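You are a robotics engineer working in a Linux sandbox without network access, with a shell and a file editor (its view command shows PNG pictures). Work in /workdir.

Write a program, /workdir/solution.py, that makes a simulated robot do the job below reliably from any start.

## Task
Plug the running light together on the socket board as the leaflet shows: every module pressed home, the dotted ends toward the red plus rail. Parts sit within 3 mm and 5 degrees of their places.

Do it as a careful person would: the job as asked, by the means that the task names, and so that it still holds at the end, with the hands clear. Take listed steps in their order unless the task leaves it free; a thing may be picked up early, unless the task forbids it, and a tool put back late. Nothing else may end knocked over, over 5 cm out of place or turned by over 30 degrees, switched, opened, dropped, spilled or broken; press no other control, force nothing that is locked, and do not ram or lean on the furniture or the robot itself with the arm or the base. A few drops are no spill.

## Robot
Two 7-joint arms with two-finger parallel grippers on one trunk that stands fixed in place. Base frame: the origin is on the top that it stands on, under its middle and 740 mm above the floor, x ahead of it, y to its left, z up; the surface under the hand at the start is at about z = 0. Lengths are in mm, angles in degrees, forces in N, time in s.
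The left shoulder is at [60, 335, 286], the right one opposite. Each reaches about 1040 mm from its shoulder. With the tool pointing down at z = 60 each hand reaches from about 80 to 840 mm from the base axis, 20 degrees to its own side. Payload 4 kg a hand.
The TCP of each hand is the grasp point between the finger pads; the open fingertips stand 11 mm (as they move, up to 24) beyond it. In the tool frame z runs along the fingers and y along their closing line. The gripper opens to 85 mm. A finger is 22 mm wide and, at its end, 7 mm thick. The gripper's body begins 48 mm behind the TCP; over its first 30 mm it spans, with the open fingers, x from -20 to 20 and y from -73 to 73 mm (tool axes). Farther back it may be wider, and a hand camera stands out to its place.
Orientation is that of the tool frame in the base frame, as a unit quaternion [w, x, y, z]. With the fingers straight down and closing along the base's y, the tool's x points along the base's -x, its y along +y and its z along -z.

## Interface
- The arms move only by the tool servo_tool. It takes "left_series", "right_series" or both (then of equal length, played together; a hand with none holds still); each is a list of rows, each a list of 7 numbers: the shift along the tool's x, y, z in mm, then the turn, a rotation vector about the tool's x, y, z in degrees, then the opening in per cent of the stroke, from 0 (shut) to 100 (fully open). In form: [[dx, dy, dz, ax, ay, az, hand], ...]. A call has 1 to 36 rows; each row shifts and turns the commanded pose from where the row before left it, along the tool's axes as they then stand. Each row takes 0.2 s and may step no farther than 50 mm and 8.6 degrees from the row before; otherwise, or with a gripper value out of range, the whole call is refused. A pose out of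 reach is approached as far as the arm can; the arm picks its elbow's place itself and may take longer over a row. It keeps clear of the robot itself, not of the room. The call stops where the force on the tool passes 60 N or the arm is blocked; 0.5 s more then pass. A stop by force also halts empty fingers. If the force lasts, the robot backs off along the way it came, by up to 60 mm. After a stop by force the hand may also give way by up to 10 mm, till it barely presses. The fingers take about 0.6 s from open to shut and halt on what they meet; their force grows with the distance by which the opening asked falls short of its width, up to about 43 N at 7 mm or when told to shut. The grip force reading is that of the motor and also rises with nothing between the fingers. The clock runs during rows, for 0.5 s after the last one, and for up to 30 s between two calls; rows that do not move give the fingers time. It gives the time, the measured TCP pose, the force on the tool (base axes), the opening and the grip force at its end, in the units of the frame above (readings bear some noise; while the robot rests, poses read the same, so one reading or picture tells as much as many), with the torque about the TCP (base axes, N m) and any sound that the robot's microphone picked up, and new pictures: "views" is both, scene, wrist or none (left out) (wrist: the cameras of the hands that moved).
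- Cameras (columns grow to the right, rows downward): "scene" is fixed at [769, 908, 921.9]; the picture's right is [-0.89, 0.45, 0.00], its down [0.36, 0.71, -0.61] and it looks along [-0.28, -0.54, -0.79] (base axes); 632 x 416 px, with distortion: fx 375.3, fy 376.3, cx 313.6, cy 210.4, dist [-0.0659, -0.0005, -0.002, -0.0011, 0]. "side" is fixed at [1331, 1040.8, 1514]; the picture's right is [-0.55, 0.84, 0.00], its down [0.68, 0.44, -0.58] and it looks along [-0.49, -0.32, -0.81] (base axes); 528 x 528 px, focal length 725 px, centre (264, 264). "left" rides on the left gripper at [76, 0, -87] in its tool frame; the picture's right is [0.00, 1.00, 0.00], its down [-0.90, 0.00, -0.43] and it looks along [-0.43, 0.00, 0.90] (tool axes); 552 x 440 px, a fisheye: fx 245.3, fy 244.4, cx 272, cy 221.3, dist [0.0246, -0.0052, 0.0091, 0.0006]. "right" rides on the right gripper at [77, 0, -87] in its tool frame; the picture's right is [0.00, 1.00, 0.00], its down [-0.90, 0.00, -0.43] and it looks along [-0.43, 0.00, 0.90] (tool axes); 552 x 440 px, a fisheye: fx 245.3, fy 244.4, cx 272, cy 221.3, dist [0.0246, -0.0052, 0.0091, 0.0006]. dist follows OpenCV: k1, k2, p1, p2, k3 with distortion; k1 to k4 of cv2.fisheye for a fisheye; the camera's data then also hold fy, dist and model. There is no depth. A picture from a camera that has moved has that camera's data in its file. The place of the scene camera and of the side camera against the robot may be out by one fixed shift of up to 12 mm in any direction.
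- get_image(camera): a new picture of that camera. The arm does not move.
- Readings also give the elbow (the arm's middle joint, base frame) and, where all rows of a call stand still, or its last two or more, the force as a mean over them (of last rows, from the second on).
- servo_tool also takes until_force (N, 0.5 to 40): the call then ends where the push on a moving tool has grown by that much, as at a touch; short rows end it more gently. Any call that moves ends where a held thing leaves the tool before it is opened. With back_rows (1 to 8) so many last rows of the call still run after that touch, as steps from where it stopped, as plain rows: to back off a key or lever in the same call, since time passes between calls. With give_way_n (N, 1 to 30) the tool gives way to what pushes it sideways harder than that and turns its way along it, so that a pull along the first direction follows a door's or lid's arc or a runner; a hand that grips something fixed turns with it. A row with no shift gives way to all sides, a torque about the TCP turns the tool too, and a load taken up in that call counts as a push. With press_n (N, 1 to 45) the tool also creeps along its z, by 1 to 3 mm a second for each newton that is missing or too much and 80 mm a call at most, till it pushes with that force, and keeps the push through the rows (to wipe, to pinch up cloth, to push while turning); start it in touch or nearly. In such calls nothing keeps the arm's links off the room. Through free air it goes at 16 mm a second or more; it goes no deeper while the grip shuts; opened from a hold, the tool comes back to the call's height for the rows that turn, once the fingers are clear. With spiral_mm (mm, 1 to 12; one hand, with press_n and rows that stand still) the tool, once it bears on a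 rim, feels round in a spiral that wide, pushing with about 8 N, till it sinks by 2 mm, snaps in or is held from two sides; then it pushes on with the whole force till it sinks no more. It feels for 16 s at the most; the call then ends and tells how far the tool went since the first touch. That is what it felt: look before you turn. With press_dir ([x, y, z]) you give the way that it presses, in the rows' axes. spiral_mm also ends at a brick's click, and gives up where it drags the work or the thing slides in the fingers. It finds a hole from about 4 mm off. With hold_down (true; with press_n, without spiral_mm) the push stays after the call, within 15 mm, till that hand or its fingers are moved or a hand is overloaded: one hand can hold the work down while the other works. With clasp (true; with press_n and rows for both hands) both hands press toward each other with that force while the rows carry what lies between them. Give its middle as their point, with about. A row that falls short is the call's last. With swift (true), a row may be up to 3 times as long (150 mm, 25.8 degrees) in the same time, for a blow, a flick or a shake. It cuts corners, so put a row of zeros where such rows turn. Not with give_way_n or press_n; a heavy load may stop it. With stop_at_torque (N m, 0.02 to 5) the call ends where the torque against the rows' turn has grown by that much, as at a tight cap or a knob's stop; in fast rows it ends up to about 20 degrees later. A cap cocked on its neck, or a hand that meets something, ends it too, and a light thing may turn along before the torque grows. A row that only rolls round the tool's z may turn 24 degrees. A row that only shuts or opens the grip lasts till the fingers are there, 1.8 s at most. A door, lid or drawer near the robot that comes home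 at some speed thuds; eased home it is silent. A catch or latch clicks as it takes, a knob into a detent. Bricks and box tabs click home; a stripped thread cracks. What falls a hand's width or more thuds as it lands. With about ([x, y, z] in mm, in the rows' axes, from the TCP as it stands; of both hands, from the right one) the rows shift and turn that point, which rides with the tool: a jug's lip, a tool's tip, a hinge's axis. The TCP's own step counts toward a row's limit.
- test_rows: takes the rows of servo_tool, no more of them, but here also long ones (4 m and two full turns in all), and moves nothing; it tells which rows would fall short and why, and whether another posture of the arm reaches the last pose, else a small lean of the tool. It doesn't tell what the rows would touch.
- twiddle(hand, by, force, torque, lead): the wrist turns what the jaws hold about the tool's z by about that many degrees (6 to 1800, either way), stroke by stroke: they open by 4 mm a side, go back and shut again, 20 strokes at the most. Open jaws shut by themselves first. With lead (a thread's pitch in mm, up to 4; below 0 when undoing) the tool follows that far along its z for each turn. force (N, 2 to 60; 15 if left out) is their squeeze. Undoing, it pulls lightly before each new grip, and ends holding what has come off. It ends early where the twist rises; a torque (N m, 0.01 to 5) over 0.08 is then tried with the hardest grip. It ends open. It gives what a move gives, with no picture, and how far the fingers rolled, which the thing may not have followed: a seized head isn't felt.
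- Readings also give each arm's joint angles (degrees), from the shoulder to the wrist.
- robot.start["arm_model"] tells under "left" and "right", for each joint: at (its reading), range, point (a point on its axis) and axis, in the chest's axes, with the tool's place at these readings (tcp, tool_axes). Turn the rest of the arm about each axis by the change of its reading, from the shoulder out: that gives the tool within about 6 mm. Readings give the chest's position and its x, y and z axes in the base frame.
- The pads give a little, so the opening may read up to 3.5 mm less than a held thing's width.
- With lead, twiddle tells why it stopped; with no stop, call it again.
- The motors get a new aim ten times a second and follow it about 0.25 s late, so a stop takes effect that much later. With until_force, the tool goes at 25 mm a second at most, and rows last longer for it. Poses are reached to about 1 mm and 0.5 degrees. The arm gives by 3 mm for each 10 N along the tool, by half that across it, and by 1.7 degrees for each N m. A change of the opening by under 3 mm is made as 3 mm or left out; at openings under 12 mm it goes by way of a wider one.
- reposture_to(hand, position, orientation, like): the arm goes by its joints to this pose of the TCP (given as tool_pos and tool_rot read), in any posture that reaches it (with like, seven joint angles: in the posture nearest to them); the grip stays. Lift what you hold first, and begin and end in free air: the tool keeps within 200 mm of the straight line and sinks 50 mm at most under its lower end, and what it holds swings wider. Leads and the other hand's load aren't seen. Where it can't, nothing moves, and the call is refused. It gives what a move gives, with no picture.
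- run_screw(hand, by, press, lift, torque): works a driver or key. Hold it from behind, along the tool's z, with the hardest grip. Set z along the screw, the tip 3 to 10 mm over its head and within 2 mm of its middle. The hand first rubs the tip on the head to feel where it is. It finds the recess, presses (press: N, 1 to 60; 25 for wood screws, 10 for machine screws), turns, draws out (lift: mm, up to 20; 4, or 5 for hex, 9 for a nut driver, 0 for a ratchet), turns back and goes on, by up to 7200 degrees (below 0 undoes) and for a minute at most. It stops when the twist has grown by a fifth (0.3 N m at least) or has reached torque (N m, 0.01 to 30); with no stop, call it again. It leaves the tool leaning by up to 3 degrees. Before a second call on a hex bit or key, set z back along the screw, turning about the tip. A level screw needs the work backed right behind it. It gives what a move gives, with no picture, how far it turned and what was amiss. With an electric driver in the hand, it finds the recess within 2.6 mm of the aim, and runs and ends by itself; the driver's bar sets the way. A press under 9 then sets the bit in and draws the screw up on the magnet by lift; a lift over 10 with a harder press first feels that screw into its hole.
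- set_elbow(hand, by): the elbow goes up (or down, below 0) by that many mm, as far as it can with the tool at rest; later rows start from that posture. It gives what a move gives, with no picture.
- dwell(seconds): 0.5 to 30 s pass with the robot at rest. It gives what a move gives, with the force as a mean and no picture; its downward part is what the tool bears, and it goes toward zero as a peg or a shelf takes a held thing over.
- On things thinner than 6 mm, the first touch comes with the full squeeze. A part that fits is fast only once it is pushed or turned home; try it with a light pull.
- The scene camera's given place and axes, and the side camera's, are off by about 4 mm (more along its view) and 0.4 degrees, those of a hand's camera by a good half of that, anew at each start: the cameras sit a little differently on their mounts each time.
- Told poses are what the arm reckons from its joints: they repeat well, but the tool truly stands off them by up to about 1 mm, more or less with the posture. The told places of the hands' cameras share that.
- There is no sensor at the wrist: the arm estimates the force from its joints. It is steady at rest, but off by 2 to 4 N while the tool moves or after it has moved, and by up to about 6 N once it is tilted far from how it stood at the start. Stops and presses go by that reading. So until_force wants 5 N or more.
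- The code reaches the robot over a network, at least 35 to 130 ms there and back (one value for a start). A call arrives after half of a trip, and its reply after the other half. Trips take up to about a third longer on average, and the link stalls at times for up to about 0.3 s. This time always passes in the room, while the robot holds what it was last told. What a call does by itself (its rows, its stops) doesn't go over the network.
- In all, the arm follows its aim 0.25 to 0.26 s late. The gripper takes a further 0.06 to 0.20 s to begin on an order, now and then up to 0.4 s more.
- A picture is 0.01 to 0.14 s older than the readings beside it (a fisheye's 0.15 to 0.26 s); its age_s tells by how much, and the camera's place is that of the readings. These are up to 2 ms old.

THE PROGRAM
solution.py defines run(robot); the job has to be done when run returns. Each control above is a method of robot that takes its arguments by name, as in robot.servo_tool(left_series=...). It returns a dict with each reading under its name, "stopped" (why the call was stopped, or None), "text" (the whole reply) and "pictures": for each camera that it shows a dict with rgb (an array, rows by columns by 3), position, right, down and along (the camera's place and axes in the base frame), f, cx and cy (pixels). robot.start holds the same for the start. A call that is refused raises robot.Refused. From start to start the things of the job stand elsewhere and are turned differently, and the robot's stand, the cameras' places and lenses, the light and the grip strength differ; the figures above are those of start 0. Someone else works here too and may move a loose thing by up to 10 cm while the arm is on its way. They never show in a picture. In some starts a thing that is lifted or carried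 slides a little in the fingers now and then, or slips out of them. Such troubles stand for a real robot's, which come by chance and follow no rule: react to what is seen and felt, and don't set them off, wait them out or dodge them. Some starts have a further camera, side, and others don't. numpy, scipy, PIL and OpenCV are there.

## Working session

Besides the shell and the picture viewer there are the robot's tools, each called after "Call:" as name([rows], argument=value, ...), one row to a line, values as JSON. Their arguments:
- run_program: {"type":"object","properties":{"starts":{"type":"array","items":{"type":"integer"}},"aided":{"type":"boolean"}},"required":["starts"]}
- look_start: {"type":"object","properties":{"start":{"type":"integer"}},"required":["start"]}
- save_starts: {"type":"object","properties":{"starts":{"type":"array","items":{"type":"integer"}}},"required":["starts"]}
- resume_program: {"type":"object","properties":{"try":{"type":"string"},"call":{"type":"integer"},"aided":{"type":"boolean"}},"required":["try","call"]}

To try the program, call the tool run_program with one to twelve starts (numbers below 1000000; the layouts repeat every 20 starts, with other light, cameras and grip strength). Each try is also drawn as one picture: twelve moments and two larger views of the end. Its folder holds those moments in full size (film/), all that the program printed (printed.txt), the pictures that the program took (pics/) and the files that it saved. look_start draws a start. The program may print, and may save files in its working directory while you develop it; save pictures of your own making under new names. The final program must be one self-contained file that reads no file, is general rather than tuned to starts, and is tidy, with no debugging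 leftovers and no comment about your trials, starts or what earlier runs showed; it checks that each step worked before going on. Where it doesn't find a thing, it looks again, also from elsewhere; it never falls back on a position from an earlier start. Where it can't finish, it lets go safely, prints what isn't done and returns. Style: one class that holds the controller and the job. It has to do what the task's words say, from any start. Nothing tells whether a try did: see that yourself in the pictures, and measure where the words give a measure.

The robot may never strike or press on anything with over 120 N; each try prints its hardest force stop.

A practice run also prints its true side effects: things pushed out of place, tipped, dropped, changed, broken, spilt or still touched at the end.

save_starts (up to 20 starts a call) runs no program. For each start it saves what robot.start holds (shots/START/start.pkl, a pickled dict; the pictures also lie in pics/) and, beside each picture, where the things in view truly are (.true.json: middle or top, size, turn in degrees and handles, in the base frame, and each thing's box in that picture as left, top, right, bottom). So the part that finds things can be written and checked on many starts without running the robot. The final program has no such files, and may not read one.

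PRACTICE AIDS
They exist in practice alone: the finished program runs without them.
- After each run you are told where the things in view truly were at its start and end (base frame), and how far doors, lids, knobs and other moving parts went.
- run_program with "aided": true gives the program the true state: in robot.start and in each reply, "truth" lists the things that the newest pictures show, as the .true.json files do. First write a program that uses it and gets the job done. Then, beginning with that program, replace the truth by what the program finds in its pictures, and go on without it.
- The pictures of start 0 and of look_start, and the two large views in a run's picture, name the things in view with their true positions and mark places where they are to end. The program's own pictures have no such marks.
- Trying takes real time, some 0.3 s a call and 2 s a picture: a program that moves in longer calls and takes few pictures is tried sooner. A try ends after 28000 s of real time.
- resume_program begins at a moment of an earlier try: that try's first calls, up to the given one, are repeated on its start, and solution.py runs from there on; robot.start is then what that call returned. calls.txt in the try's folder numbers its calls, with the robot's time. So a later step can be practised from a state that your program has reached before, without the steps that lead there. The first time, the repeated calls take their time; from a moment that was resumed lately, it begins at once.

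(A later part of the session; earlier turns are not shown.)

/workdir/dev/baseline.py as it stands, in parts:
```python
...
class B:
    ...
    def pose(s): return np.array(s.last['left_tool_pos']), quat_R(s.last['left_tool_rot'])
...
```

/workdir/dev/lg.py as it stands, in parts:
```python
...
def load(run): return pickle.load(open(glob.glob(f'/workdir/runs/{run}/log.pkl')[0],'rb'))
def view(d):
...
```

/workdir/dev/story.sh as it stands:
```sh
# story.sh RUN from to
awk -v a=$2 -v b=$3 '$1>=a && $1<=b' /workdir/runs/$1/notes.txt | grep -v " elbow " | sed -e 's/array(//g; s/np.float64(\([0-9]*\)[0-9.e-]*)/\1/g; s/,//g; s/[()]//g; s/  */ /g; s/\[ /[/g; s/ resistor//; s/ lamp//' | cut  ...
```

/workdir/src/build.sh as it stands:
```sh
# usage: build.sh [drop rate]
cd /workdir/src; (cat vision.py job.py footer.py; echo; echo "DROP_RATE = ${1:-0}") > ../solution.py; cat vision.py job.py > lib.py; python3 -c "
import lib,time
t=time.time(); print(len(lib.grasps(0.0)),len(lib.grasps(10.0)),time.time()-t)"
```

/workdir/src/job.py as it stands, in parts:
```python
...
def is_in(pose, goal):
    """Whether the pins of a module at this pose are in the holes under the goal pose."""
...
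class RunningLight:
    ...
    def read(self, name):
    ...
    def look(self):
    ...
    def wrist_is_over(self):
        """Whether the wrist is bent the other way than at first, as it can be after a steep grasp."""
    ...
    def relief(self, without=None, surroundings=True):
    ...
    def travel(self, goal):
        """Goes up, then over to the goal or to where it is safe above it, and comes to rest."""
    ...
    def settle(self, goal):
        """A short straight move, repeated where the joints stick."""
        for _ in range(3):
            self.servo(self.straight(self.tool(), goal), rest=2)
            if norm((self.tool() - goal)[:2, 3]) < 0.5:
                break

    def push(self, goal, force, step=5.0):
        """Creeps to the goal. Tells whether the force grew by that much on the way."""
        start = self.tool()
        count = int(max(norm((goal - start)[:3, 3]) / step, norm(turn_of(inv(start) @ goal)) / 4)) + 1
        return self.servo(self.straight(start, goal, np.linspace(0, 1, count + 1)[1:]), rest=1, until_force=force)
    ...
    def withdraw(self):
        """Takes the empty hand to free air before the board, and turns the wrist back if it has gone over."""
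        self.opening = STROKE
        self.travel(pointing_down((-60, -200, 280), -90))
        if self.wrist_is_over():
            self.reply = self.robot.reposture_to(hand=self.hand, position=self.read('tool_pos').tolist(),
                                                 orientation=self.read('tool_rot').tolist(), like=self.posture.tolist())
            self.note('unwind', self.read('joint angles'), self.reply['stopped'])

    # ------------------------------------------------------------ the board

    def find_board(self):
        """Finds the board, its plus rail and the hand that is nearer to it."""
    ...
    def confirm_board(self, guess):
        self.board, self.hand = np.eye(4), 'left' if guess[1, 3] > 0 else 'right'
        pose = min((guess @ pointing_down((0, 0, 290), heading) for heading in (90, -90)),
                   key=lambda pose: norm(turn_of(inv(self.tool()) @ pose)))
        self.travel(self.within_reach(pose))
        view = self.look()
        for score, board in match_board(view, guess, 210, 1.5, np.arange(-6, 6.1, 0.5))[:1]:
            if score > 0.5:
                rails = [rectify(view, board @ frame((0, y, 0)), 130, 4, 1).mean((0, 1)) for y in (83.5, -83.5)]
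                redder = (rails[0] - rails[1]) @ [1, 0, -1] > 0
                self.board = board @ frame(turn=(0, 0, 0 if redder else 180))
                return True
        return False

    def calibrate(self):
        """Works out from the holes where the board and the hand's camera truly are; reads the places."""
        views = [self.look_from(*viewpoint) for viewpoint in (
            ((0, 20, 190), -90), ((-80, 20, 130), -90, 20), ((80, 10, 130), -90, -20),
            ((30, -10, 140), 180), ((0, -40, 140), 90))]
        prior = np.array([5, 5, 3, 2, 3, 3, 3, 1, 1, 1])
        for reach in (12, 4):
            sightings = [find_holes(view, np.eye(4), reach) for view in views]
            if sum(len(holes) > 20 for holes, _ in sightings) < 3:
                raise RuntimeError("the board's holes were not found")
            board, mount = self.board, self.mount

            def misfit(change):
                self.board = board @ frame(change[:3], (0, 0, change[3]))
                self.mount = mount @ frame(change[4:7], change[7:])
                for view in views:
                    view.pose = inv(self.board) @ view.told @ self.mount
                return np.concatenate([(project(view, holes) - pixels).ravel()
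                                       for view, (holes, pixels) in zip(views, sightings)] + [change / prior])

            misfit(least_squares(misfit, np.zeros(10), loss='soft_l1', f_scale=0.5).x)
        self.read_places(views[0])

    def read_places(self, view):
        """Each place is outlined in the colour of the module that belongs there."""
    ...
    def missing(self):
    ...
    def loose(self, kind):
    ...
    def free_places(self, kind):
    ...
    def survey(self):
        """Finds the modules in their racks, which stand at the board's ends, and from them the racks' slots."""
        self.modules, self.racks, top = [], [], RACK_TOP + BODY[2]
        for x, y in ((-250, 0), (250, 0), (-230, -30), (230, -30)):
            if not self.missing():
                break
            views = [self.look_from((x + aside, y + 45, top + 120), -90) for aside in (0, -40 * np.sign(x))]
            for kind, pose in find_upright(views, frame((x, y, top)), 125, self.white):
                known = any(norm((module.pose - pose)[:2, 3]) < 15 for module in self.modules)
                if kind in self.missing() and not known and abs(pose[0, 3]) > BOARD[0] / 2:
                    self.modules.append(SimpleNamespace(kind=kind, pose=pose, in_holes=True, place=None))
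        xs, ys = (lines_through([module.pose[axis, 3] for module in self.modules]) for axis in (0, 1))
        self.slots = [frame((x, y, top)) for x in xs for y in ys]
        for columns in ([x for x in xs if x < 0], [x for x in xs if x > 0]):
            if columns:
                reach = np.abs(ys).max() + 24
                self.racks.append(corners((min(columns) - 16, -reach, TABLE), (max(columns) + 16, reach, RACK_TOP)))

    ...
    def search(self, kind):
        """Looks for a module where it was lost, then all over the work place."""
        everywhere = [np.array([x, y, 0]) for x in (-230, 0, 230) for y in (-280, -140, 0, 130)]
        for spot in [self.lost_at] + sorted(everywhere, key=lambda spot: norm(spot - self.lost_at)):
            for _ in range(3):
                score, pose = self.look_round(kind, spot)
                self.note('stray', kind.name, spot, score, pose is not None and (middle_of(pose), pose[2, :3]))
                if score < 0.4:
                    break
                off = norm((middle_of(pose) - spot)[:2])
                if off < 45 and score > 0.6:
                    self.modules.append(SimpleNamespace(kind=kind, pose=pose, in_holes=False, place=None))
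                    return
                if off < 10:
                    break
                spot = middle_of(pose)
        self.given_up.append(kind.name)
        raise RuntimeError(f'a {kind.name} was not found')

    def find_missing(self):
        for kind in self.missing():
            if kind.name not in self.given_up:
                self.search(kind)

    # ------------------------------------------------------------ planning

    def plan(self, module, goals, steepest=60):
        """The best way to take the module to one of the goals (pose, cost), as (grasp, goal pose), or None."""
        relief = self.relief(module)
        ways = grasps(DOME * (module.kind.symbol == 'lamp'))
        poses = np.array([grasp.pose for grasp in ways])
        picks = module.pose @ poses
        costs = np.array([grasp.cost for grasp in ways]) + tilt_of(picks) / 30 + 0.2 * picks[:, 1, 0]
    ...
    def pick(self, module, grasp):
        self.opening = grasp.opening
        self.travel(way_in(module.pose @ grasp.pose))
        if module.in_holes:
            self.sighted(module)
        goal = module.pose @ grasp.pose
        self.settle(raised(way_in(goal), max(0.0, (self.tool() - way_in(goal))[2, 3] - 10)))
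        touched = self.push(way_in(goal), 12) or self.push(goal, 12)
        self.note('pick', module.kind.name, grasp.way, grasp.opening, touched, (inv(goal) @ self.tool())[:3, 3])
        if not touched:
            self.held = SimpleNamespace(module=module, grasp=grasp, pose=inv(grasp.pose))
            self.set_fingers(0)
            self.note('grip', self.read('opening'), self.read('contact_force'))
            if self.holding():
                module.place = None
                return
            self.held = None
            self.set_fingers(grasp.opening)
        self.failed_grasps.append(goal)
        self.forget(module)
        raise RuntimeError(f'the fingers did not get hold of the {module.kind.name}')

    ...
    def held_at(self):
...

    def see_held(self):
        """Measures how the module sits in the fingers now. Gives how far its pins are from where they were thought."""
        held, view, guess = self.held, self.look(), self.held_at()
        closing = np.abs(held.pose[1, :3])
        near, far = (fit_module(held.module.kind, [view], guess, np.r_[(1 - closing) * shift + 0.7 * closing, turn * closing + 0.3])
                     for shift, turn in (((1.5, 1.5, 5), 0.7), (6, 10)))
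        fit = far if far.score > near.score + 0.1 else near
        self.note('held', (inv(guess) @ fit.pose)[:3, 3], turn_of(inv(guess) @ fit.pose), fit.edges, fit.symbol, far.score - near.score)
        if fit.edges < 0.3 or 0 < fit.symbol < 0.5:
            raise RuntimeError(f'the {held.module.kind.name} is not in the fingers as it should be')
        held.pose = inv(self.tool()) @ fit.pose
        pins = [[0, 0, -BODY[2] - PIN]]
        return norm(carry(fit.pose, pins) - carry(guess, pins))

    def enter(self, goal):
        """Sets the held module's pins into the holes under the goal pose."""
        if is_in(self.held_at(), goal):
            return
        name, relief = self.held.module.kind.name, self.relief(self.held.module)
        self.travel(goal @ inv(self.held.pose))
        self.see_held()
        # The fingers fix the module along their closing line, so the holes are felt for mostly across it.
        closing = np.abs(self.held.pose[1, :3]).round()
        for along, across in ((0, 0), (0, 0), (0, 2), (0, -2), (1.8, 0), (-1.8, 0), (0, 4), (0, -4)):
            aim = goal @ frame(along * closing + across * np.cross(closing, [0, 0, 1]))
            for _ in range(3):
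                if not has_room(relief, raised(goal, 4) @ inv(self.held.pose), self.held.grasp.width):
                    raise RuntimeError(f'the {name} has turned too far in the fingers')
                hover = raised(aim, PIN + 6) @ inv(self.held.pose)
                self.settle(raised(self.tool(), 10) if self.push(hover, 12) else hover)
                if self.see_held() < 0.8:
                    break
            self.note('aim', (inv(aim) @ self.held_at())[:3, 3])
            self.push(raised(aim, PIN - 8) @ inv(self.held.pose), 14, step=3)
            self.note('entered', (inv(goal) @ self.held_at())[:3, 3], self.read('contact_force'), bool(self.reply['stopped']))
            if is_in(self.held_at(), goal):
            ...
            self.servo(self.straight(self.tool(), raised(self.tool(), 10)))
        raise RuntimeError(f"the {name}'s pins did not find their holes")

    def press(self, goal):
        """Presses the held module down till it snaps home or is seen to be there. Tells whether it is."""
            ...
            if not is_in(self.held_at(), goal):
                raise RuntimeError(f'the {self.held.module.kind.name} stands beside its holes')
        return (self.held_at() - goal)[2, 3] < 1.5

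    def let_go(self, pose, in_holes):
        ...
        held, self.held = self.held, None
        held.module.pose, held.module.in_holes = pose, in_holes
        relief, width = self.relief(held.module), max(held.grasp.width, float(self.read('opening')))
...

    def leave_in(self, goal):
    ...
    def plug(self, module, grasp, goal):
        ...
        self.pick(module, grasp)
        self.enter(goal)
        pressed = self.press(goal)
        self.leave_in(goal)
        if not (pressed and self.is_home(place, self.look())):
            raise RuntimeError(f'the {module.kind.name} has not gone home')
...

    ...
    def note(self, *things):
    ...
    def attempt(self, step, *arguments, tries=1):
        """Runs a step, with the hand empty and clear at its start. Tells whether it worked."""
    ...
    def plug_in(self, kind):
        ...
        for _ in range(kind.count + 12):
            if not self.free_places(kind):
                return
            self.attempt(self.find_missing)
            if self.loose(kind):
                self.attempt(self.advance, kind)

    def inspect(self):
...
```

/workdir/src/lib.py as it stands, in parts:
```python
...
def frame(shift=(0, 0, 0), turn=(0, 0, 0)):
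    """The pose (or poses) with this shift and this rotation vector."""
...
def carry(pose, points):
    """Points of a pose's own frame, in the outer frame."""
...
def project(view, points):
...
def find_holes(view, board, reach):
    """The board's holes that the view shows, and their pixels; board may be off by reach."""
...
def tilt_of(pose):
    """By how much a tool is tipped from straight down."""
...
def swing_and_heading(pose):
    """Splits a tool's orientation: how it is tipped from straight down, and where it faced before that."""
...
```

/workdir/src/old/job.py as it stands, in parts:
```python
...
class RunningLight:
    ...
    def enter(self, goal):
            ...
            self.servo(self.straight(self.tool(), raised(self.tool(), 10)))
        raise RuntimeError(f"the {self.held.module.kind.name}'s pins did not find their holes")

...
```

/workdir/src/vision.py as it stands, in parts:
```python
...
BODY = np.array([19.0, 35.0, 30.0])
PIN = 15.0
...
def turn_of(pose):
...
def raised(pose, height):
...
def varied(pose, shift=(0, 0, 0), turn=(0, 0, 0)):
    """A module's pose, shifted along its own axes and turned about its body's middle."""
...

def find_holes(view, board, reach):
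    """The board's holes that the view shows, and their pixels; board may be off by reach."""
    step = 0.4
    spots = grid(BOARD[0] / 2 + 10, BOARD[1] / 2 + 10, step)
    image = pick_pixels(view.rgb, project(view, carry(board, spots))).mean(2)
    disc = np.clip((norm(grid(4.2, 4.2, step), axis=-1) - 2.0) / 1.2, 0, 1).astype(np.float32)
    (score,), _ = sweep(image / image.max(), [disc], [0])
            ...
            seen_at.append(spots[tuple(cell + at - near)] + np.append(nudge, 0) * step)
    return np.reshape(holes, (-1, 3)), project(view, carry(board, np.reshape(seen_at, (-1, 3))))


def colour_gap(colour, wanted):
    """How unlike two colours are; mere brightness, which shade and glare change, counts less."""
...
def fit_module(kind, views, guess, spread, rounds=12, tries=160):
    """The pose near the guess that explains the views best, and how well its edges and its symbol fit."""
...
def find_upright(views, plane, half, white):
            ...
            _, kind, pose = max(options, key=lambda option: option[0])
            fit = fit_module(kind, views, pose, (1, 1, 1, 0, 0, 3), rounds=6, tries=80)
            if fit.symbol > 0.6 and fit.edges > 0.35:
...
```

```bash
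cd /workdir/dev; cat > t7.py <<'E'
from lg import *
for r in ('013_start6','013_start1','013_start17'):
    L=load(r); board=L['board']; d=L['views'][12]; mount=inv(inv(board)@d['told'])@d['pose']
    print(r)
    for i in list(range(0,6))+[i for i,d in enumerate(L['views']) if d['held']][:22:2]:
        d=L['views'][i]; v=view(d); v.pose=inv(board)@v.told@mount
        holes,px=find_holes(v,np.eye(4),5)
        if len(holes)<4: print(i,len(holes)); continue
        tool=inv(board)@d['board']@d['tool']
        c=frame([*tool[:2,3],0])
        f=lambda p:(project(v,carry(c@frame(p[:3],(0,0,p[3]))@inv(c),holes))-px).ravel()
        s=least_squares(f,np.zeros(4),loss='soft_l1',f_scale=.5)
        print(i,len(holes),tool[:3,3].round(),round(float(tilt_of(tool))),round(float(swing_and_heading(tool)[1])),s.x,'rms',np.sqrt(np.mean(f(s.x)**2)).round(2))
E
OMP_NUM_THREADS=1 python3 t7.py
```

```text
013_start6
0 49 [  0.  -7. 285.] 0 -89 [ 0.07 -0.26 -0.42  0.06] rms 0.06
1 49 [  0.  18. 185.] 0 -90 [-0.11 -0.16 -0.06  0.02] rms 0.07
2 48 [-80.  17. 125.] 20 -89 [ 0.05 -0.17 -0.02  0.11] rms 0.08
3 49 [ 79.   8. 126.] 20 -89 [ 0.26 -0.12  0.02 -0.07] rms 0.15
4 49 [ 31. -12. 135.] 0 -179 [-0.04  0.47 -0.01 -0.04] rms 0.07
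5 49 [  0. -43. 135.] 0 91 [-0.18 -0.2   0.24  0.02] rms 0.09
13 49 [ 90.  54. 102.] 0 -90 [ 0.01  0.93 -0.47 -0.01] rms 0.09
17 47 [ -1.  54. 102.] 0 -90 [ 0.   -0.33 -0.77  0.04] rms 0.09
21 44 [-90.  53. 101.] 0 -90 [-0.32 -1.49 -0.73  0.1 ] rms 0.1
23 40 [-90.  53.  52.] 1 -89 [-0.17 -1.37 -0.45  0.07] rms 0.13
27 30 [134.  53.  54.] 0 -90 [ 0.27  1.68 -0.59 -0.01] rms 0.1
31 40 [-45.  53.  55.] 1 -90 [-0.36 -0.68 -0.48  0.04] rms 0.14
35 39 [ 45.  54. 102.] 0 -90 [-0.06  0.72 -0.38  0.01] rms 0.09
37 37 [44. 54. 54.] 1 -90 [-0.24  0.55 -0.29  0.01] rms 0.15
41 35 [-91.  -1.  55.] 1 -90 [ 0.5  -1.16 -0.48  0.03] rms 0.12
45 35 [ -0.  -5. 101.] 15 -90 [ 0.45 -0.91 -0.27 -0.04] rms 0.15
47 33 [-1. -5. 53.] 15 -89 [ 0.61 -0.87 -0.61 -0.08] rms 0.23
013_start1
0 49 [ -9. -13. 289.] 0 -90 [ 0.23 -0.42 -0.18  0.07] rms 0.04
1 49 [  4.  17. 188.] 0 -89 [-0.33 -0.05 -0.03  0.04] rms 0.06
2 48 [-76.  17. 129.] 20 -90 [-0.07 -0.07  0.57  0.07] rms 0.05
3 49 [ 84.   7. 129.] 20 -90 [ 0.1   0.02 -0.08 -0.02] rms 0.1
4 49 [ 35. -13. 139.] 0 -180 [ 0.02 -0.06 -0.02 -0.04] rms 0.06
5 49 [  5. -43. 138.] 0 90 [-0.02 -0.02 -0.15 -0.03] rms 0.08
13 49 [ 90.  54. 103.] 0 -90 [-0.08  0.18  0.11  0.01] rms 0.08
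15 45 [89. 53. 56.] 1 -90 [-0.15  0.47 -0.02  0.01] rms 0.1
19 46 [-1. 53. 53.] 1 -90 [-0.1   0.12  0.2   0.01] rms 0.1
23 45 [-90.  54. 102.] 0 -90 [-0.08 -0.42  0.01  0.06] rms 0.08
27 42 [135.  55. 102.] 0 -90 [-0.42  0.63  0.09 -0.  ] rms 0.09
31 41 [-45.  54. 101.] 0 -90 [-0.44 -0.23 -0.1   0.05] rms 0.07
33 39 [-46.  53.  52.] 1 -90 [-0.22 -0.12  0.05  0.03] rms 0.12
37 39 [ 45.  55. 103.] 0 -90 [-0.18 -0.   -0.16  0.03] rms 0.06
41 36 [-89.  -0. 101.] 0 -90 [ 0.1  -0.32  0.05  0.05] rms 0.05
45 35 [ 0. -5. 99.] 15 -90 [ 0.31 -0.16  0.1   0.02] rms 0.07
49 30 [ 91.   5. 100.] 30 -90 [-0.25  1.11 -0.    0.03] rms 0.06
013_start17
0 49 [ 15.  -4. 290.] 0 -90 [ 0.1   0.19 -0.12  0.01] rms 0.04
1 49 [ -1.  18. 191.] 0 -90 [ 0.01 -0.16 -0.07  0.01] rms 0.05
2 47 [-81.  17. 130.] 20 -90 [-0.08  0.11 -0.04 -0.02] rms 0.07
3 49 [ 79.   7. 130.] 20 -90 [-0.1   0.08 -0.05 -0.01] rms 0.07
4 49 [ 30. -12. 140.] 0 180 [ 0.12 -0.23  0.15 -0.03] rms 0.08
5 49 [ -1. -43. 140.] 0 90 [ 0.06  0.17 -0.05  0.04] rms 0.1
13 49 [ 90.  53. 102.] 0 -90 [ 0.   -0.43  0.15  0.03] rms 0.09
17 47 [ -1.  54. 101.] 0 -90 [ 0.22 -0.07  0.1   0.01] rms 0.09
21 45 [-90.  53. 102.] 0 -90 [ 0.01  0.22 -0.33 -0.02] rms 0.1
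25 41 [135.  55. 102.] 0 -90 [ 0.13 -0.43  0.26  0.04] rms 0.08
29 41 [-45.  54. 103.] 0 -90 [-0.06  0.09 -0.48  0.02] rms 0.09
31 40 [-45.  54.  55.] 0 -90 [-0.2  -0.16 -0.51 -0.  ] rms 0.13
35 37 [45. 52. 54.] 1 -90 [-0.23 -0.18  0.01  0.01] rms 0.13
39 35 [-90.  -1.  53.] 1 -90 [-0.14  0.01  0.02 -0.02] rms 0.1
43 33 [-0. -6. 53.] 16 -90 [-0.02  0.04  0.09 -0.03] rms 0.09
47 28 [90.  5. 52.] 29 -90 [-0.19 -0.53  0.56  0.06] rms 0.11
51 19 [134.  -7.  51.] 35 90 [0.19 0.11 1.28 0.03] rms 0.13
```

```bash
cd /workdir/src; python3 - <<'E'
v=open('vision.py').read()
def sub(a,b):
    global v
    assert v.count(a)==1,(v.count(a),a)
    v=v.replace(a,b)
sub('''def colour_gap(colour, wanted):''','''def board_offset(view):
    """How far aside the board lies by the holes that this view shows near by."""
    def misfit(shift):
        return np.r_[(project(view, holes[near] + shift) - pixels[near]).ravel(), shift * [0.3, 0.3, 0.6]]

    holes, pixels = find_holes(view, 4)
    near = norm(holes - view.tool[:3, 3] * [1, 1, 0], axis=1) < 130
    if near.sum() < 2:
        return np.zeros(3)
    return least_squares(misfit, np.zeros(3), loss='soft_l1', f_scale=0.3).x * [1, 1, 0]


def colour_gap(colour, wanted):''')
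sub('''def find_holes(view, board, reach):
    """The board's holes that the view shows, and their pixels; board may be off by reach."""''','''def find_holes(view, reach):
    """The board's holes that the view shows, and their pixels; they may be off by reach."""''')
sub("project(view, carry(board, spots))).mean(2)\n    disc","project(view, spots)).mean(2)\n    disc")
sub("project(view, carry(board, np.reshape(seen_at, (-1, 3))))","project(view, np.reshape(seen_at, (-1, 3)))")
sub("fit_module(kind, views, pose, (1, 1, 1, 0, 0, 3), rounds=6, tries=80)","fit_module(kind, views, pose, (1, 1, 0, 0, 0, 3), rounds=6, tries=80)")
open('vision.py','w').write(v)
v=open('job.py').read()
sub("find_holes(view, np.eye(4), reach)","find_holes(view, reach)")
sub('''            ((0, 20, 190), -90), ((-80, 20, 130), -90, 20), ((80, 10, 130), -90, -20),
            ((30, -10, 140), 180), ((0, -40, 140), 90))]''','''            ((0, 20, 190), -90), ((-140, 20, 110), -90), ((0, 20, 110), -90, 25), ((0, -10, 110), -90, -25),
            ((140, 20, 110), -90), ((30, -10, 130), 180), ((0, -40, 130), 90))]''')
sub("for holes, _ in sightings) < 3","for holes, _ in sightings) < 5")
sub("SimpleNamespace(kind=kind, pose=pose, in_holes=True, place=None)","SimpleNamespace(kind=kind, pose=pose, doubt=0.5, in_holes=True, place=None)")
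sub("SimpleNamespace(kind=kind, pose=pose, in_holes=False, place=None)","SimpleNamespace(kind=kind, pose=pose, doubt=1.5, in_holes=False, place=None)")
sub('''        view = self.look()
        fit = max((fit_module(module.kind, [view], varied(module.pose, turn=(0, 0, turn)), (2, 2, 1.5, 0, 0, 2))
''','''        view, spread = self.look(), (2, 2, module.doubt, 0, 0, 2)
        fit = max((fit_module(module.kind, [view], varied(module.pose, turn=(0, 0, turn)), spread)
''')
sub('''            self.held = SimpleNamespace(module=module, grasp=grasp, pose=inv(grasp.pose))
''','''            pose = inv(grasp.pose)
            pose[[0, 2], 3] = (inv(self.tool()) @ module.pose)[[0, 2], 3]
            self.held = SimpleNamespace(module=module, grasp=grasp, gripped=pose, pose=pose)
''')
a=v.index("    def see_held(self):"); b=v.index("    def enter(self, goal):")
v=v[:a]+'''    def see_held(self):
        """Measures how the module sits in the fingers now, and how the hand stands over the board."""
        held, view = self.held, self.look()
        kind, doubt, closing = held.module.kind, held.module.doubt, np.abs(held.pose[1, :3])

        def fit_from(pose, shift, turn):
            spread = np.r_[(1 - closing) * shift + 0.7 * closing, turn * closing + 0.3]
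            return fit_module(kind, [view], view.tool @ pose, spread)

        # A module mostly just slides down between the pads; any other change has to show clearly.
        slid = frame((0, 0, (inv(held.gripped) @ held.pose)[2, 3]))
        fit, free = fit_from(held.gripped @ slid, (doubt, doubt, 5), 0.4 * doubt), fit_from(held.pose, 6, 10)
        self.note('held', (inv(view.tool @ held.gripped) @ fit.pose)[:3, 3], turn_of(inv(view.tool @ held.gripped) @ fit.pose), fit.edges, fit.symbol, free.score - fit.score, board_offset(view)[:2])
        if free.score > fit.score + 0.2:
            fit, held.gripped = free, inv(view.tool) @ free.pose
            self.note('FREE', (inv(view.tool @ held.pose) @ fit.pose)[:3, 3], turn_of(inv(view.tool @ held.pose) @ fit.pose), fit.edges, fit.symbol)
        held.pose = inv(view.tool) @ fit.pose
        if fit.edges < 0.3 or 0 < fit.symbol < 0.5 or norm(turn_of(held.grasp.pose @ held.pose)) > 25:
            raise RuntimeError(f'the {kind.name} is not in the fingers as it should be')
        self.board = self.board @ frame(board_offset(view))

    def hover(self, aim):
        """Brings the held module's pins just over the holes under this pose."""
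        for _ in range(3):
            tool = raised(aim, PIN + 6) @ inv(self.held.pose)
            self.settle(raised(self.tool(), 10) if self.push(tool, 12) else tool)
            self.see_held()
            pins = carry(inv(aim) @ self.held_at(), [(0, 0, -BODY[2] - PIN)])[0]
            if norm(pins[:2]) < 0.9 and pins[2] > 2 - BODY[2]:
                return

'''+v[b:]
a=v.index("        name, relief = self.held.module.kind.name, self.relief(self.held.module)"); b=v.index("            self.note('aim'")
v=v[:a]+'''        self.travel(goal @ inv(self.held.pose))
        self.see_held()
        # The fingers fix the module along their closing line, so the holes are felt for mostly across it.
        closing = np.abs(self.held.pose[1, :3]).round()
        for along, across in ((0, 0), (0, 2), (0, -2), (1.8, 0), (-1.8, 0), (0, 4), (0, -4), (0, 0)):
            aim = goal @ frame(along * closing + across * np.cross(closing, [0, 0, 1]))
            self.hover(aim)
'''+v[b:]
sub('''raise RuntimeError(f"the {name}'s pins did not find their holes")''','''raise RuntimeError(f"the {self.held.module.kind.name}'s pins did not find their holes")''')
sub('''                raise RuntimeError(f'the {self.held.module.kind.name} stands beside its holes')
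''','''                break
''')
sub('''        self.enter(goal)
        pressed = self.press(goal)
        self.leave_in(goal)
''','''        for _ in range(3):
            self.enter(goal)
            pressed = self.press(goal)
            if is_in(self.held_at(), goal):
                break
        else:
            raise RuntimeError(f'the {module.kind.name} stands beside its holes')
        self.leave_in(goal)
''')
sub("held.module.pose, held.module.in_holes = pose, in_holes","held.module.pose, held.module.doubt, held.module.in_holes = pose, 1.5, in_holes")
sub('''        if self.wrist_is_over():
            self.withdraw()
        chosen''','''        if self.wrist_is_over():
            self.withdraw()
        for lost in self.missing():
            if lost.name not in self.given_up:
                self.search(lost)
        if not self.loose(kind):
            return
        chosen''')
a=v.index("    def find_missing(self):"); b=v.index("    # ------------------------------------------------------------ planning")
v=v[:a]+v[b:]
sub('''            if not self.free_places(kind):
                return
            self.attempt(self.find_missing)
            if self.loose(kind):
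                self.attempt(self.advance, kind)
''','''            if self.free_places(kind):
                self.attempt(self.advance, kind)
''')
open('job.py','w').write(v)
E
sh build.sh 0; cd ../dev; cat > t8.py <<'E'
from lg import *
import multiprocessing as mp
def work(r):
    L=load(r); out=[]
    for i,d in enumerate(L['views']):
        if d['held']:
            v=view(d); v.tool=d['tool']
            holes,px=find_holes(v,4); near=norm(holes-v.tool[:3,3]*[1,1,0],axis=1)<130
            o=board_offset(v)
            res=norm(project(v,holes[near]+o)-px[near],axis=1)
            out.append([i,near.sum(),*o[:2],*v.tool[:3,3],tilt_of(v.tool),res.max(initial=0)])
    return np.array(out)
cv2.setNumThreads(1)
runs=['013_start17','013_start18','013_start16','013_start2']
for r,a in zip(runs,mp.Pool(2).map(work,runs)):
    print(r,len(a),'few',(a[:,1]<2).sum(),np.percentile(np.abs(a[:,2:4]),(50,95,100),axis=0).ravel())
    print(a[(np.abs(a[:,2:4]).max(1)>1.2)|(a[:,-1]>1.5)].round(1)[:8])
    if r==runs[0]: print(a[-14:].round(1))
E
OMP_NUM_THREADS=1 python3 t8.py
```

```text
21132 16452 0.805351734161377
013_start17 42 few 0 [0.15 0.18 0.26 0.51 0.55 0.57]
[]
[[  65.    12.    -0.2   -0.3   89.4  -53.8  101.5    0.3    0.2]
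 [  66.    10.    -0.2   -0.3   89.4  -54.3   52.3    0.7    0.4]
 [  69.    12.    -0.2   -0.3    0.2  -53.4  102.1    0.1    0.2]
 [  70.    10.     0.1   -0.4   -0.3  -53.6   52.6    0.9    0.3]
 [  73.    10.    -0.1    0.1  -90.6  -53.3  102.3    0.3    0.1]
 [  74.     8.    -0.1   -0.   -90.5  -53.3   52.9    0.9    0.4]
 [  77.     6.    -0.2   -0.3  134.7  -53.5  101.8    0.3    0.2]
 [  78.     4.    -0.2   -0.5  134.9  -53.5   51.9    0.5    0.3]
 [  81.     6.    -0.3   -0.1   45.5  -54.9  101.6    0.3    0.3]
 [  82.     4.    -0.3   -0.3   45.2  -54.6   54.     1.4    0.3]
 [  85.     6.     0.     0.   -49.3  -54.8   99.6   14.7    0.7]
 [  86.     3.    -0.1   -0.1  -50.5  -54.6   55.9   16.4    0.1]
 [  89.     6.     0.2    0.4 -134.8   57.   101.1   10.2    0.2]
 [  90.     5.     0.1    0.1 -134.9   54.5   53.8    8.7    0.3]]
013_start18 45 few 0 [0.28 0.26 0.67 0.84 0.71 1.03]
[]
013_start16 76 few 0 [0.19 0.25 0.57 0.66 1.29 0.76]
[[ 29.   10.   -1.3  -0.7 -73.1  53.5 101.3  54.9   0.3]]
013_start2 52 few 0 [0.14 0.18 0.31 0.45 0.47 0.57]
[]
```

Call:
run_program(starts=[6,16,19,2,15,12])

```text
start 6: the program ran to its end; ended at 751 s after 420 calls; force stops 0; side effects: none; picture: runs/014_start6/film.png
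truly, at the start (base frame, mm): fuse module middle [759.0, 502.0, 28.0], turned -135.0 degrees; orange resistor module middle [406.0, 221.0, 28.0], turned -135.0 degrees; brown resistor module middle [687.0, 575.0, 28.0], turned -135.0 degrees; capacitor module middle [755.0, 570.0, 28.0], turned -135.0 degrees; red lamp module middle [683.0, 642.0, 33.0], turned 45.0 degrees; link module middle [338.0, 225.0, 28.0], turned -135.0 degrees; transistor module middle [374.0, 189.0, 28.0], turned -135.0 degrees; orange resistor module middle [401.0, 289.0, 28.0], turned -135.0 degrees; brown resistor module middle [333.0, 293.0, 28.0], turned -135.0 degrees; capacitor module middle [715.0, 674.0, 28.0], turned 45.0 degrees; yellow lamp module middle [719.0, 606.0, 33.0], turned -135.0 degrees; link module middle [437.0, 253.0, 28.0], turned -135.0 degrees; transistor module middle [365.0, 325.0, 28.0], turned -135.0 degrees; orange resistor module middle [302.0, 261.0, 28.0], turned -135.0 degrees; brown resistor module middle [723.0, 538.0, 28.0], turned -135.0 degrees; capacitor module middle [651.0, 611.0, 28.0], turned -135.0 degrees
truly, at the end (base frame, mm): fuse module middle [696.0, 471.0, 32.0], turned 45.0 degrees; orange resistor module middle [664.0, 439.0, 32.0], turned -135.0 degrees; brown resistor module middle [632.0, 407.0, 32.0], turned -135.0 degrees; capacitor module middle [562.0, 414.0, 32.0], turned -135.0 degrees; red lamp module middle [594.0, 445.0, 37.0], turned -135.0 degrees; link module middle [460.0, 388.0, 32.0], turned -135.0 degrees; transistor module middle [492.0, 420.0, 32.0], turned -135.0 degrees; orange resistor module middle [600.0, 375.0, 32.0], turned -135.0 degrees; brown resistor module middle [505.0, 280.0, 32.0],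 turned -135.0 degrees; capacitor module middle [499.0, 350.0, 32.0], turned -135.0 degrees; yellow lamp module middle [530.0, 382.0, 37.0], turned -135.0 degrees; link module middle [588.0, 515.0, 32.0], turned -135.0 degrees; transistor module middle [428.0, 357.0, 32.0], turned -135.0 degrees; orange resistor module middle [537.0, 312.0, 32.0], turned -135.0 degrees; brown resistor module middle [568.0, 344.0, 32.0], turned -135.0 degrees; capacitor module middle [626.0, 477.0, 32.0], turned -135.0 degrees
The running light is plugged together.

start 16: the program ran to its end; ended at 744 s after 417 calls; force stops 0; side effects: none; picture: runs/014_start16/film.png
truly, at the start (base frame, mm): fuse module middle [759.0, 502.0, 28.0], turned -135.0 degrees; orange resistor module middle [406.0, 221.0, 28.0], turned -135.0 degrees; brown resistor module middle [687.0, 575.0, 28.0], turned -135.0 degrees; capacitor module middle [755.0, 570.0, 28.0], turned -135.0 degrees; red lamp module middle [683.0, 642.0, 33.0], turned 45.0 degrees; link module middle [338.0, 225.0, 28.0], turned -135.0 degrees; transistor module middle [374.0, 189.0, 28.0], turned -135.0 degrees; orange resistor module middle [401.0, 289.0, 28.0], turned -135.0 degrees; brown resistor module middle [333.0, 293.0, 28.0], turned -135.0 degrees; capacitor module middle [715.0, 674.0, 28.0], turned 45.0 degrees; yellow lamp module middle [719.0, 606.0, 33.0], turned -135.0 degrees; link module middle [437.0, 253.0, 28.0], turned -135.0 degrees; transistor module middle [365.0, 325.0, 28.0], turned -135.0 degrees; orange resistor module middle [302.0, 261.0, 28.0], turned -135.0 degrees; brown resistor module middle [723.0, 538.0, 28.0], turned -135.0 degrees; capacitor module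 middle [651.0, 611.0, 28.0], turned -135.0 degrees
truly, at the end (base frame, mm): fuse module middle [696.0, 471.0, 32.0], turned 45.0 degrees; orange resistor module middle [664.0, 439.0, 32.0], turned -135.0 degrees; brown resistor module middle [632.0, 407.0, 32.0], turned -135.0 degrees; capacitor module middle [562.0, 414.0, 32.0], turned -135.0 degrees; red lamp module middle [594.0, 446.0, 37.0], turned -135.0 degrees; link module middle [460.0, 388.0, 32.0], turned -135.0 degrees; transistor module middle [492.0, 420.0, 32.0], turned -135.0 degrees; orange resistor module middle [600.0, 375.0, 32.0], turned -135.0 degrees; brown resistor module middle [505.0, 280.0, 32.0], turned -135.0 degrees; capacitor module middle [499.0, 350.0, 32.0], turned -135.0 degrees; yellow lamp module middle [530.0, 382.0, 37.0], turned -135.0 degrees; link module middle [588.0, 516.0, 32.0], turned -135.0 degrees; transistor module middle [428.0, 356.0, 32.0], turned -135.0 degrees; orange resistor module middle [537.0, 312.0, 32.0], turned -135.0 degrees; brown resistor module middle [569.0, 344.0, 32.0], turned -135.0 degrees; capacitor module middle [626.0, 477.0, 32.0], turned -135.0 degrees
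The running light is plugged together.

start 19: the program ran to its end; ended at 760 s after 425 calls; force stops 0; side effects: none; picture: runs/014_start19/film.png
truly, at the start (base frame, mm): fuse module middle [759.0, 502.0, 28.0], turned -135.0 degrees; orange resistor module middle [406.0, 221.0, 28.0], turned -135.0 degrees; brown resistor module middle [687.0, 575.0, 28.0], turned -135.0 degrees; capacitor module middle [755.0, 570.0, 28.0], turned -135.0 degrees; red lamp module middle [683.0, 642.0, 33.0], turned 45.0 degrees; link module middle [338.0, 225.0, 28.0], turned -135.0 degrees; transistor module middle [374.0, 189.0, 28.0], turned -135.0 degrees; orange resistor module middle [401.0, 289.0, 28.0], turned -135.0 degrees; brown resistor module middle [333.0, 293.0, 28.0], turned -135.0 degrees; capacitor module middle [715.0, 674.0, 28.0], turned 45.0 degrees; yellow lamp module middle [719.0, 606.0, 33.0], turned -135.0 degrees; link module middle [437.0, 253.0, 28.0], turned -135.0 degrees; transistor module middle [365.0, 325.0, 28.0], turned -135.0 degrees; orange resistor module middle [302.0, 261.0, 28.0], turned -135.0 degrees; brown resistor module middle [723.0, 538.0, 28.0], turned -135.0 degrees; capacitor module middle [651.0, 611.0, 28.0], turned -135.0 degrees
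truly, at the end (base frame, mm): fuse module middle [696.0, 471.0, 32.0], turned 45.0 degrees; orange resistor module middle [664.0, 439.0, 32.0], turned -135.0 degrees; brown resistor module middle [632.0, 407.0, 32.0], turned -135.0 degrees; capacitor module middle [562.0, 414.0, 32.0], turned -135.0 degrees; red lamp module middle [594.0, 445.0, 37.0], turned -135.0 degrees; link module middle [460.0, 388.0, 32.0], turned -135.0 degrees; transistor module middle [492.0, 420.0, 32.0], turned -135.0 degrees; orange resistor module middle [600.0, 375.0, 32.0], turned -135.0 degrees; brown resistor module middle [505.0, 280.0, 32.0], turned -135.0 degrees; capacitor module middle [499.0, 350.0, 32.0], turned -135.0 degrees; yellow lamp module middle [530.0, 382.0, 37.0], turned -135.0 degrees; link module middle [588.0, 515.0, 32.0], turned -135.0 degrees; transistor module middle [429.0, 356.0, 32.0], turned -135.0 degrees; orange resistor module middle [537.0, 312.0, 32.0], turned -135.0 degrees; brown resistor module middle [568.0, 344.0, 32.0], turned -135.0 degrees; capacitor module middle [626.0, 477.0, 32.0], turned -135.0 degrees
The running light is plugged together.

start 2: the program ran to its end; ended at 790 s after 420 calls; force stops 0; side effects: none; picture: runs/014_start2/film.png
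truly, at the start (base frame, mm): fuse module middle [759.0, 502.0, 28.0], turned -135.0 degrees; orange resistor module middle [406.0, 221.0, 28.0], turned -135.0 degrees; brown resistor module middle [687.0, 575.0, 28.0], turned -135.0 degrees; capacitor module middle [755.0, 570.0, 28.0], turned -135.0 degrees; red lamp module middle [683.0, 642.0, 33.0], turned 45.0 degrees; link module middle [338.0, 225.0, 28.0], turned -135.0 degrees; transistor module middle [374.0, 189.0, 28.0], turned -135.0 degrees; orange resistor module middle [401.0, 289.0, 28.0], turned -135.0 degrees; brown resistor module middle [333.0, 293.0, 28.0], turned -135.0 degrees; capacitor module middle [715.0, 674.0, 28.0], turned 45.0 degrees; yellow lamp module middle [719.0, 606.0, 33.0], turned -135.0 degrees; link module middle [437.0, 253.0, 28.0], turned -135.0 degrees; transistor module middle [365.0, 325.0, 28.0], turned -135.0 degrees; orange resistor module middle [302.0, 261.0, 28.0], turned -135.0 degrees; brown resistor module middle [723.0, 538.0, 28.0], turned -135.0 degrees; capacitor module middle [651.0, 611.0, 28.0], turned -135.0 degrees
truly, at the end (base frame, mm): fuse module middle [696.0, 471.0, 32.0], turned 45.0 degrees; orange resistor module middle [664.0, 439.0, 32.0], turned -135.0 degrees; brown resistor module middle [632.0, 407.0, 32.0], turned -135.0 degrees; capacitor module middle [562.0, 414.0, 32.0], turned -135.0 degrees; red lamp module middle [594.0, 446.0, 37.0], turned -135.0 degrees; link module middle [460.0, 388.0, 32.0], turned -135.0 degrees; transistor module middle [492.0, 420.0, 32.0], turned -135.0 degrees; orange resistor module middle [600.0, 376.0, 32.0], turned -135.0 degrees; brown resistor module middle [505.0, 280.0, 32.0],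 turned -135.0 degrees; capacitor module middle [499.0, 350.0, 32.0], turned -135.0 degrees; yellow lamp module middle [530.0, 382.0, 37.0], turned -135.0 degrees; link module middle [588.0, 515.0, 32.0], turned -135.0 degrees; transistor module middle [428.0, 356.0, 32.0], turned -135.0 degrees; orange resistor module middle [537.0, 312.0, 32.0], turned -135.0 degrees; brown resistor module middle [569.0, 344.0, 32.0], turned -135.0 degrees; capacitor module middle [626.0, 477.0, 32.0], turned -135.0 degrees
The running light is plugged together.

start 15: the program ran to its end; ended at 907 s after 493 calls; force stops 0; side effects: none; picture: runs/014_start15/film.png
truly, at the start (base frame, mm): fuse module middle [759.0, 502.0, 28.0], turned -135.0 degrees; orange resistor module middle [406.0, 221.0, 28.0], turned -135.0 degrees; brown resistor module middle [687.0, 575.0, 28.0], turned -135.0 degrees; capacitor module middle [755.0, 570.0, 28.0], turned -135.0 degrees; red lamp module middle [683.0, 642.0, 33.0], turned 45.0 degrees; link module middle [338.0, 225.0, 28.0], turned -135.0 degrees; transistor module middle [374.0, 189.0, 28.0], turned -135.0 degrees; orange resistor module middle [401.0, 289.0, 28.0], turned -135.0 degrees; brown resistor module middle [333.0, 293.0, 28.0], turned -135.0 degrees; capacitor module middle [715.0, 674.0, 28.0], turned 45.0 degrees; yellow lamp module middle [719.0, 606.0, 33.0], turned -135.0 degrees; link module middle [437.0, 253.0, 28.0], turned -135.0 degrees; transistor module middle [365.0, 325.0, 28.0], turned -135.0 degrees; orange resistor module middle [302.0, 261.0, 28.0], turned -135.0 degrees; brown resistor module middle [723.0, 538.0, 28.0], turned -135.0 degrees; capacitor module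 middle [651.0, 611.0, 28.0], turned -135.0 degrees
truly, at the end (base frame, mm): fuse module middle [696.0, 471.0, 32.0], turned 45.0 degrees; orange resistor module middle [664.0, 439.0, 32.0], turned 45.0 degrees; brown resistor module middle [632.0, 407.0, 32.0], turned -135.0 degrees; capacitor module middle [562.0, 414.0, 32.0], turned -135.0 degrees; red lamp module middle [594.0, 445.0, 37.0], turned -135.0 degrees; link module middle [461.0, 388.0, 32.0], turned -135.0 degrees; transistor module middle [492.0, 420.0, 32.0], turned -135.0 degrees; orange resistor module middle [601.0, 375.0, 32.0], turned -135.0 degrees; brown resistor module middle [505.0, 280.0, 32.0], turned -135.0 degrees; capacitor module middle [499.0, 350.0, 32.0], turned -135.0 degrees; yellow lamp module middle [530.0, 382.0, 37.0], turned -135.0 degrees; link module middle [588.0, 515.0, 32.0], turned -135.0 degrees; transistor module middle [429.0, 356.0, 32.0], turned -135.0 degrees; orange resistor module middle [537.0, 312.0, 32.0], turned -135.0 degrees; brown resistor module middle [569.0, 344.0, 32.0], turned -135.0 degrees; capacitor module middle [626.0, 477.0, 32.0], turned -135.0 degrees
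Setback: stopped in row 16 (left hand): the held thing left the tool; the commanded pose is now the measured one.
The running light is plugged together.

start 12: the program ran to its end; ended at 134 s after 62 calls; force stops 0; side effects: none; picture: runs/014_start12/film.png
truly, at the start (base frame, mm): fuse module middle [759.0, 502.0, 28.0], turned -135.0 degrees; orange resistor module middle [406.0, 221.0, 28.0], turned -135.0 degrees; brown resistor module middle [687.0, 575.0, 28.0], turned -135.0 degrees; capacitor module middle [755.0, 570.0, 28.0], turned -135.0 degrees; red lamp module middle [683.0, 642.0, 33.0], turned 45.0 degrees; link module middle [338.0, 225.0, 28.0], turned -135.0 degrees; transistor module middle [374.0, 189.0, 28.0], turned -135.0 degrees; orange resistor module middle [401.0, 289.0, 28.0], turned -135.0 degrees; brown resistor module middle [333.0, 293.0, 28.0], turned -135.0 degrees; capacitor module middle [715.0, 674.0, 28.0], turned 45.0 degrees; yellow lamp module middle [719.0, 606.0, 33.0], turned -135.0 degrees; link module middle [437.0, 253.0, 28.0], turned -135.0 degrees; transistor module middle [365.0, 325.0, 28.0], turned -135.0 degrees; orange resistor module middle [302.0, 261.0, 28.0], turned -135.0 degrees; brown resistor module middle [723.0, 538.0, 28.0], turned -135.0 degrees; capacitor module middle [651.0, 611.0, 28.0], turned -135.0 degrees
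truly, at the end (base frame, mm): fuse module middle [759.0, 502.0, 28.0], turned -135.0 degrees; orange resistor module middle [406.0, 221.0, 28.0], turned -135.0 degrees; brown resistor module middle [687.0, 575.0, 28.0], turned -135.0 degrees; capacitor module middle [755.0, 570.0, 28.0], turned -135.0 degrees; red lamp module middle [683.0, 642.0, 33.0], turned 45.0 degrees; link module middle [338.0, 225.0, 28.0], turned -135.0 degrees; transistor module middle [374.0, 189.0, 28.0], turned -135.0 degrees; orange resistor module middle [401.0, 289.0, 28.0], turned -135.0 degrees; brown resistor module middle [333.0, 293.0, 28.0], turned -135.0 degrees; capacitor module middle [715.0, 674.0, 28.0], turned 45.0 degrees; yellow lamp module middle [719.0, 606.0, 33.0], turned -135.0 degrees; link module middle [437.0, 253.0, 28.0], turned -135.0 degrees; transistor module middle [365.0, 325.0, 28.0], turned -135.0 degrees; orange resistor module middle [302.0, 261.0, 28.0], turned -135.0 degrees; brown resistor module middle [723.0, 538.0, 28.0], turned -135.0 degrees; capacitor module middle [651.0, 611.0, 28.0], turned -135.0 degrees
Setback: the board's holes were not found.
Setback: the board's holes were not found.
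Setback: the board's holes were not found.
Not plugged in: orange resistor, brown resistor, capacitor, green lamp, yellow lamp, red lamp, link, transistor, fuse
```

```bash
cd /workdir; python3 dev/entries.py '014_*'; grep -h " board " runs/014_*/notes.txt | cut -c1-150; grep -c FREE runs/014_*/notes.txt | tr '\n' ' '; cd dev; cat > t9.py <<'E'
from lg import *
L=load('014_start12')
views=[view(d) for d in L['views'][1:8]]
B=L['views'][1]['board'];M=np.eye(4);print(B[:3,3],turn_of(B))
prior = np.array([5, 5, 3, 2, 3, 3, 3, 1, 1, 1])
for reach in (12,6,4):
    S=[find_holes(v,reach) for v in views]; print([len(h) for h,_ in S])
    b,m=B,M
    def misfit(c):
        global B,M
        B=b@frame(c[:3],(0,0,c[3]));M=m@frame(c[4:7],c[7:])
        for v in views: v.pose=inv(B)@v.told@M
        return np.concatenate([(project(v,h)-p).ravel() for v,(h,p) in zip(views,S)]+[c/prior])
    r=misfit(least_squares(misfit,np.zeros(10),loss='soft_l1',f_scale=.5).x)
    print(B[:3,3],turn_of(B),M[:3,3],turn_of(M),np.median(np.abs(r)),np.percentile(np.abs(r),95))
E
OMP_NUM_THREADS=1 python3 t9.py
```

```text
15 841 transistor tries 3 pressed; 
tries [ 0 94  0  1] helds [ 0  0 85  9  0  1]
held 2 [-0.2 -2.4 14.8 -1.1  1. ] [-0.2 -2.2 15.  -1.1  1. ] [-0.  -0.2 16.8 -1.1  1. ] [ 0.1  1.7 18.6 -1.   1. ] [ 0.2  1.9 18.8 -1.   1. ]
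pressed 1 [-0.1  2.4  9.7  5.1  0. ] [-0.1  2.4  9.7  5.1  0. ] [-0.1  2.4  9.7  5.1  0. ] [-0.1  2.4  9.7  5.1  0. ] [-0.1  2.4  9.7  5.1  0. ]
snap 93 [-0.8 -0.6  7.2  2.   0. ] [-0.4 -0.4  8.2  3.   0. ] [-0.1  0.2  9.4  5.8  0. ] [ 0.5  0.9 10.1  8.8  0. ] [ 0.6  1.6 10.8  9.4  0. ]
stood 1 [0.2 0.2 9.1 9.3 0. ] [0.2 0.2 9.1 9.3 0. ] [0.2 0.2 9.1 9.3 0. ] [0.2 0.2 9.1 9.3 0. ] [0.2 0.2 9.1 9.3 0. ]
snap at [-0.8 -0.9 -2.4] [-0.4 -0.7 -1.8] [-0.1  0.3 -0.6] [0.4 1.  0.7] [0.6 1.7 2.5] [0.2 0.5 0.8]
76 v13 board [562.87 413.65  25.05] [  -0.     -0.   -134.96] [ 0.22  0.28 -2.78] [-0.17 -0.12  0.06] 19
73 v13 board [560.92 413.48  25.34] [  -0.     -0.   -135.07] [-2.51  0.33 -0.4 ] [-0.02  0.11  0.39] 19
72 v13 board [561.82 412.88  25.17] [  -0.   -0. -135.] [-0.54  1.12  2.47] [ 0.05 -0.01 -0.02] 19
74 v13 board [561.36 413.98  25.03] [  -0.     -0.   -135.04] [3.75 0.49 3.08] [ 0.08 -0.07 -0.13] 19
72 v13 board [563.34 412.2   26.18] [  -0.     -0.   -134.99] [-0.65 -0.96  3.31] [-0.27  0.08 -0.06] 19
runs/014_start12/notes.txt:0 runs/014_start15/notes.txt:0 runs/014_start16/notes.txt:0 runs/014_start19/notes.txt:0 runs/014_start2/notes.txt:0 runs/014_start6/notes.txt:0 [562.94 410.82  25.  ] [  -0.    -0.  -134.5]
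[29, 17, 17, 23, 18, 17, 21]
[562.51 413.29  25.35] [  -0.   -0. -135.] [ 0.65 -1.2  -9.34] [-0.2  -0.01  0.03] 0.07685669103349824 0.257232221443806
[49, 49, 45, 49, 49, 49, 49]
[562.52 413.31  25.29] [  -0.     -0.   -134.97] [ 0.5  -1.19 -9.34] [-0.19  0.03  0.04] 0.07962431020733618 0.2790800633198358
[49, 49, 45, 49, 49, 49, 49]
[562.52 413.31  25.29] [  -0.     -0.   -134.97] [ 0.49 -1.19 -9.34] [-0.19  0.03  0.04] 0.07839656139985607 0.27898885113020805
```

```bash
cd /workdir; sh dev/story.sh 014_start15 780 850 130; cd src; python3 - <<'E'
v=open('job.py').read()
def sub(a,b):
    global v
    assert v.count(a)==1,(v.count(a),a)
    v=v.replace(a,b)
sub('''        for reach in (12, 4):
            sightings = [find_holes(view, reach) for view in views]
            if sum(len(holes) > 20 for holes, _ in sightings) < 5:
                raise RuntimeError("the board's holes were not found")
''','''        for reach in (12, 8, 4):
            sightings = [find_holes(view, reach) for view in views]
''')
sub('''        self.read_places(views[0])
''','''        if sum(len(holes) > 25 for holes, _ in sightings) < 5:
            raise RuntimeError("the board's holes were not found")
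        self.read_places(views[0])
''')
open('job.py','w').write(v)
E
```

```text
793 v93 sighted transistor [-0.09 0.26 0.25] 0.70 0.87
799 v93 pick transistor 270 45 32.00 False [0.09 0.21 0.07]
801 v93 grip 19.2 [-0.1 -2.8 -0.4]
816 v94 held [-0.64 1.52 -3.61] [-0.4 -0.02 0. ] 0.53 0.93 0.01 [0.25 -0.01]
821 v95 held [-0.58 2.33 1.83] [-0.58 -0.02 -0.01] 0.57 0.93 0.00 [-0.16 -0.04]
821 v95 aim [0.45 0.66 25.89]
823 v95 entered [0.16 1.92 18.75] [1.3 3.1 -1.1] True
828 v96 held [-0.1 1.65 -1.98] [-0.36 -0.02 0.04] 0.52 0.91 0.04 [0.1 0.01]
832 v97 held [-0.44 1.32 -3.58] [-0.34 -0.03 -0.01] 0.46 0.91 0.07 [-0.16 0.03]
832 v97 aim [-0.07 -0.72 19.52]
835 v97 entered [-0.22 -2.42 14.79] [-0.9 2.9 -1. ] True
838 v98 held [-0.35 1.48 -3.1 ] [-0.4 -0.01 -0.01] 0.40 0.94 0.06 [0.17 -0.01]
838 v98 aim [0.04 0.15 22.05]
841 v98 entered [-0.15 2.4 9.68] [-0.9 3.9 5.1] False
843 v98 pressed [-0.37 1.62 3.29] True None
843 v99 held [-0.25 1.45 -1.71] [-0.42 -0.03 0.01] 0.43 0.91 0.01 [-0.07 0.02]
846 v99 pressed [-0.05 0.56 -0.27] True snap
850 v100 home transistor [0.07 0.2 -0.94] 0.58 0.90 0.28
850 v100 plan plug True 270 10 32 [-135. 54. 30.] 9 9
```

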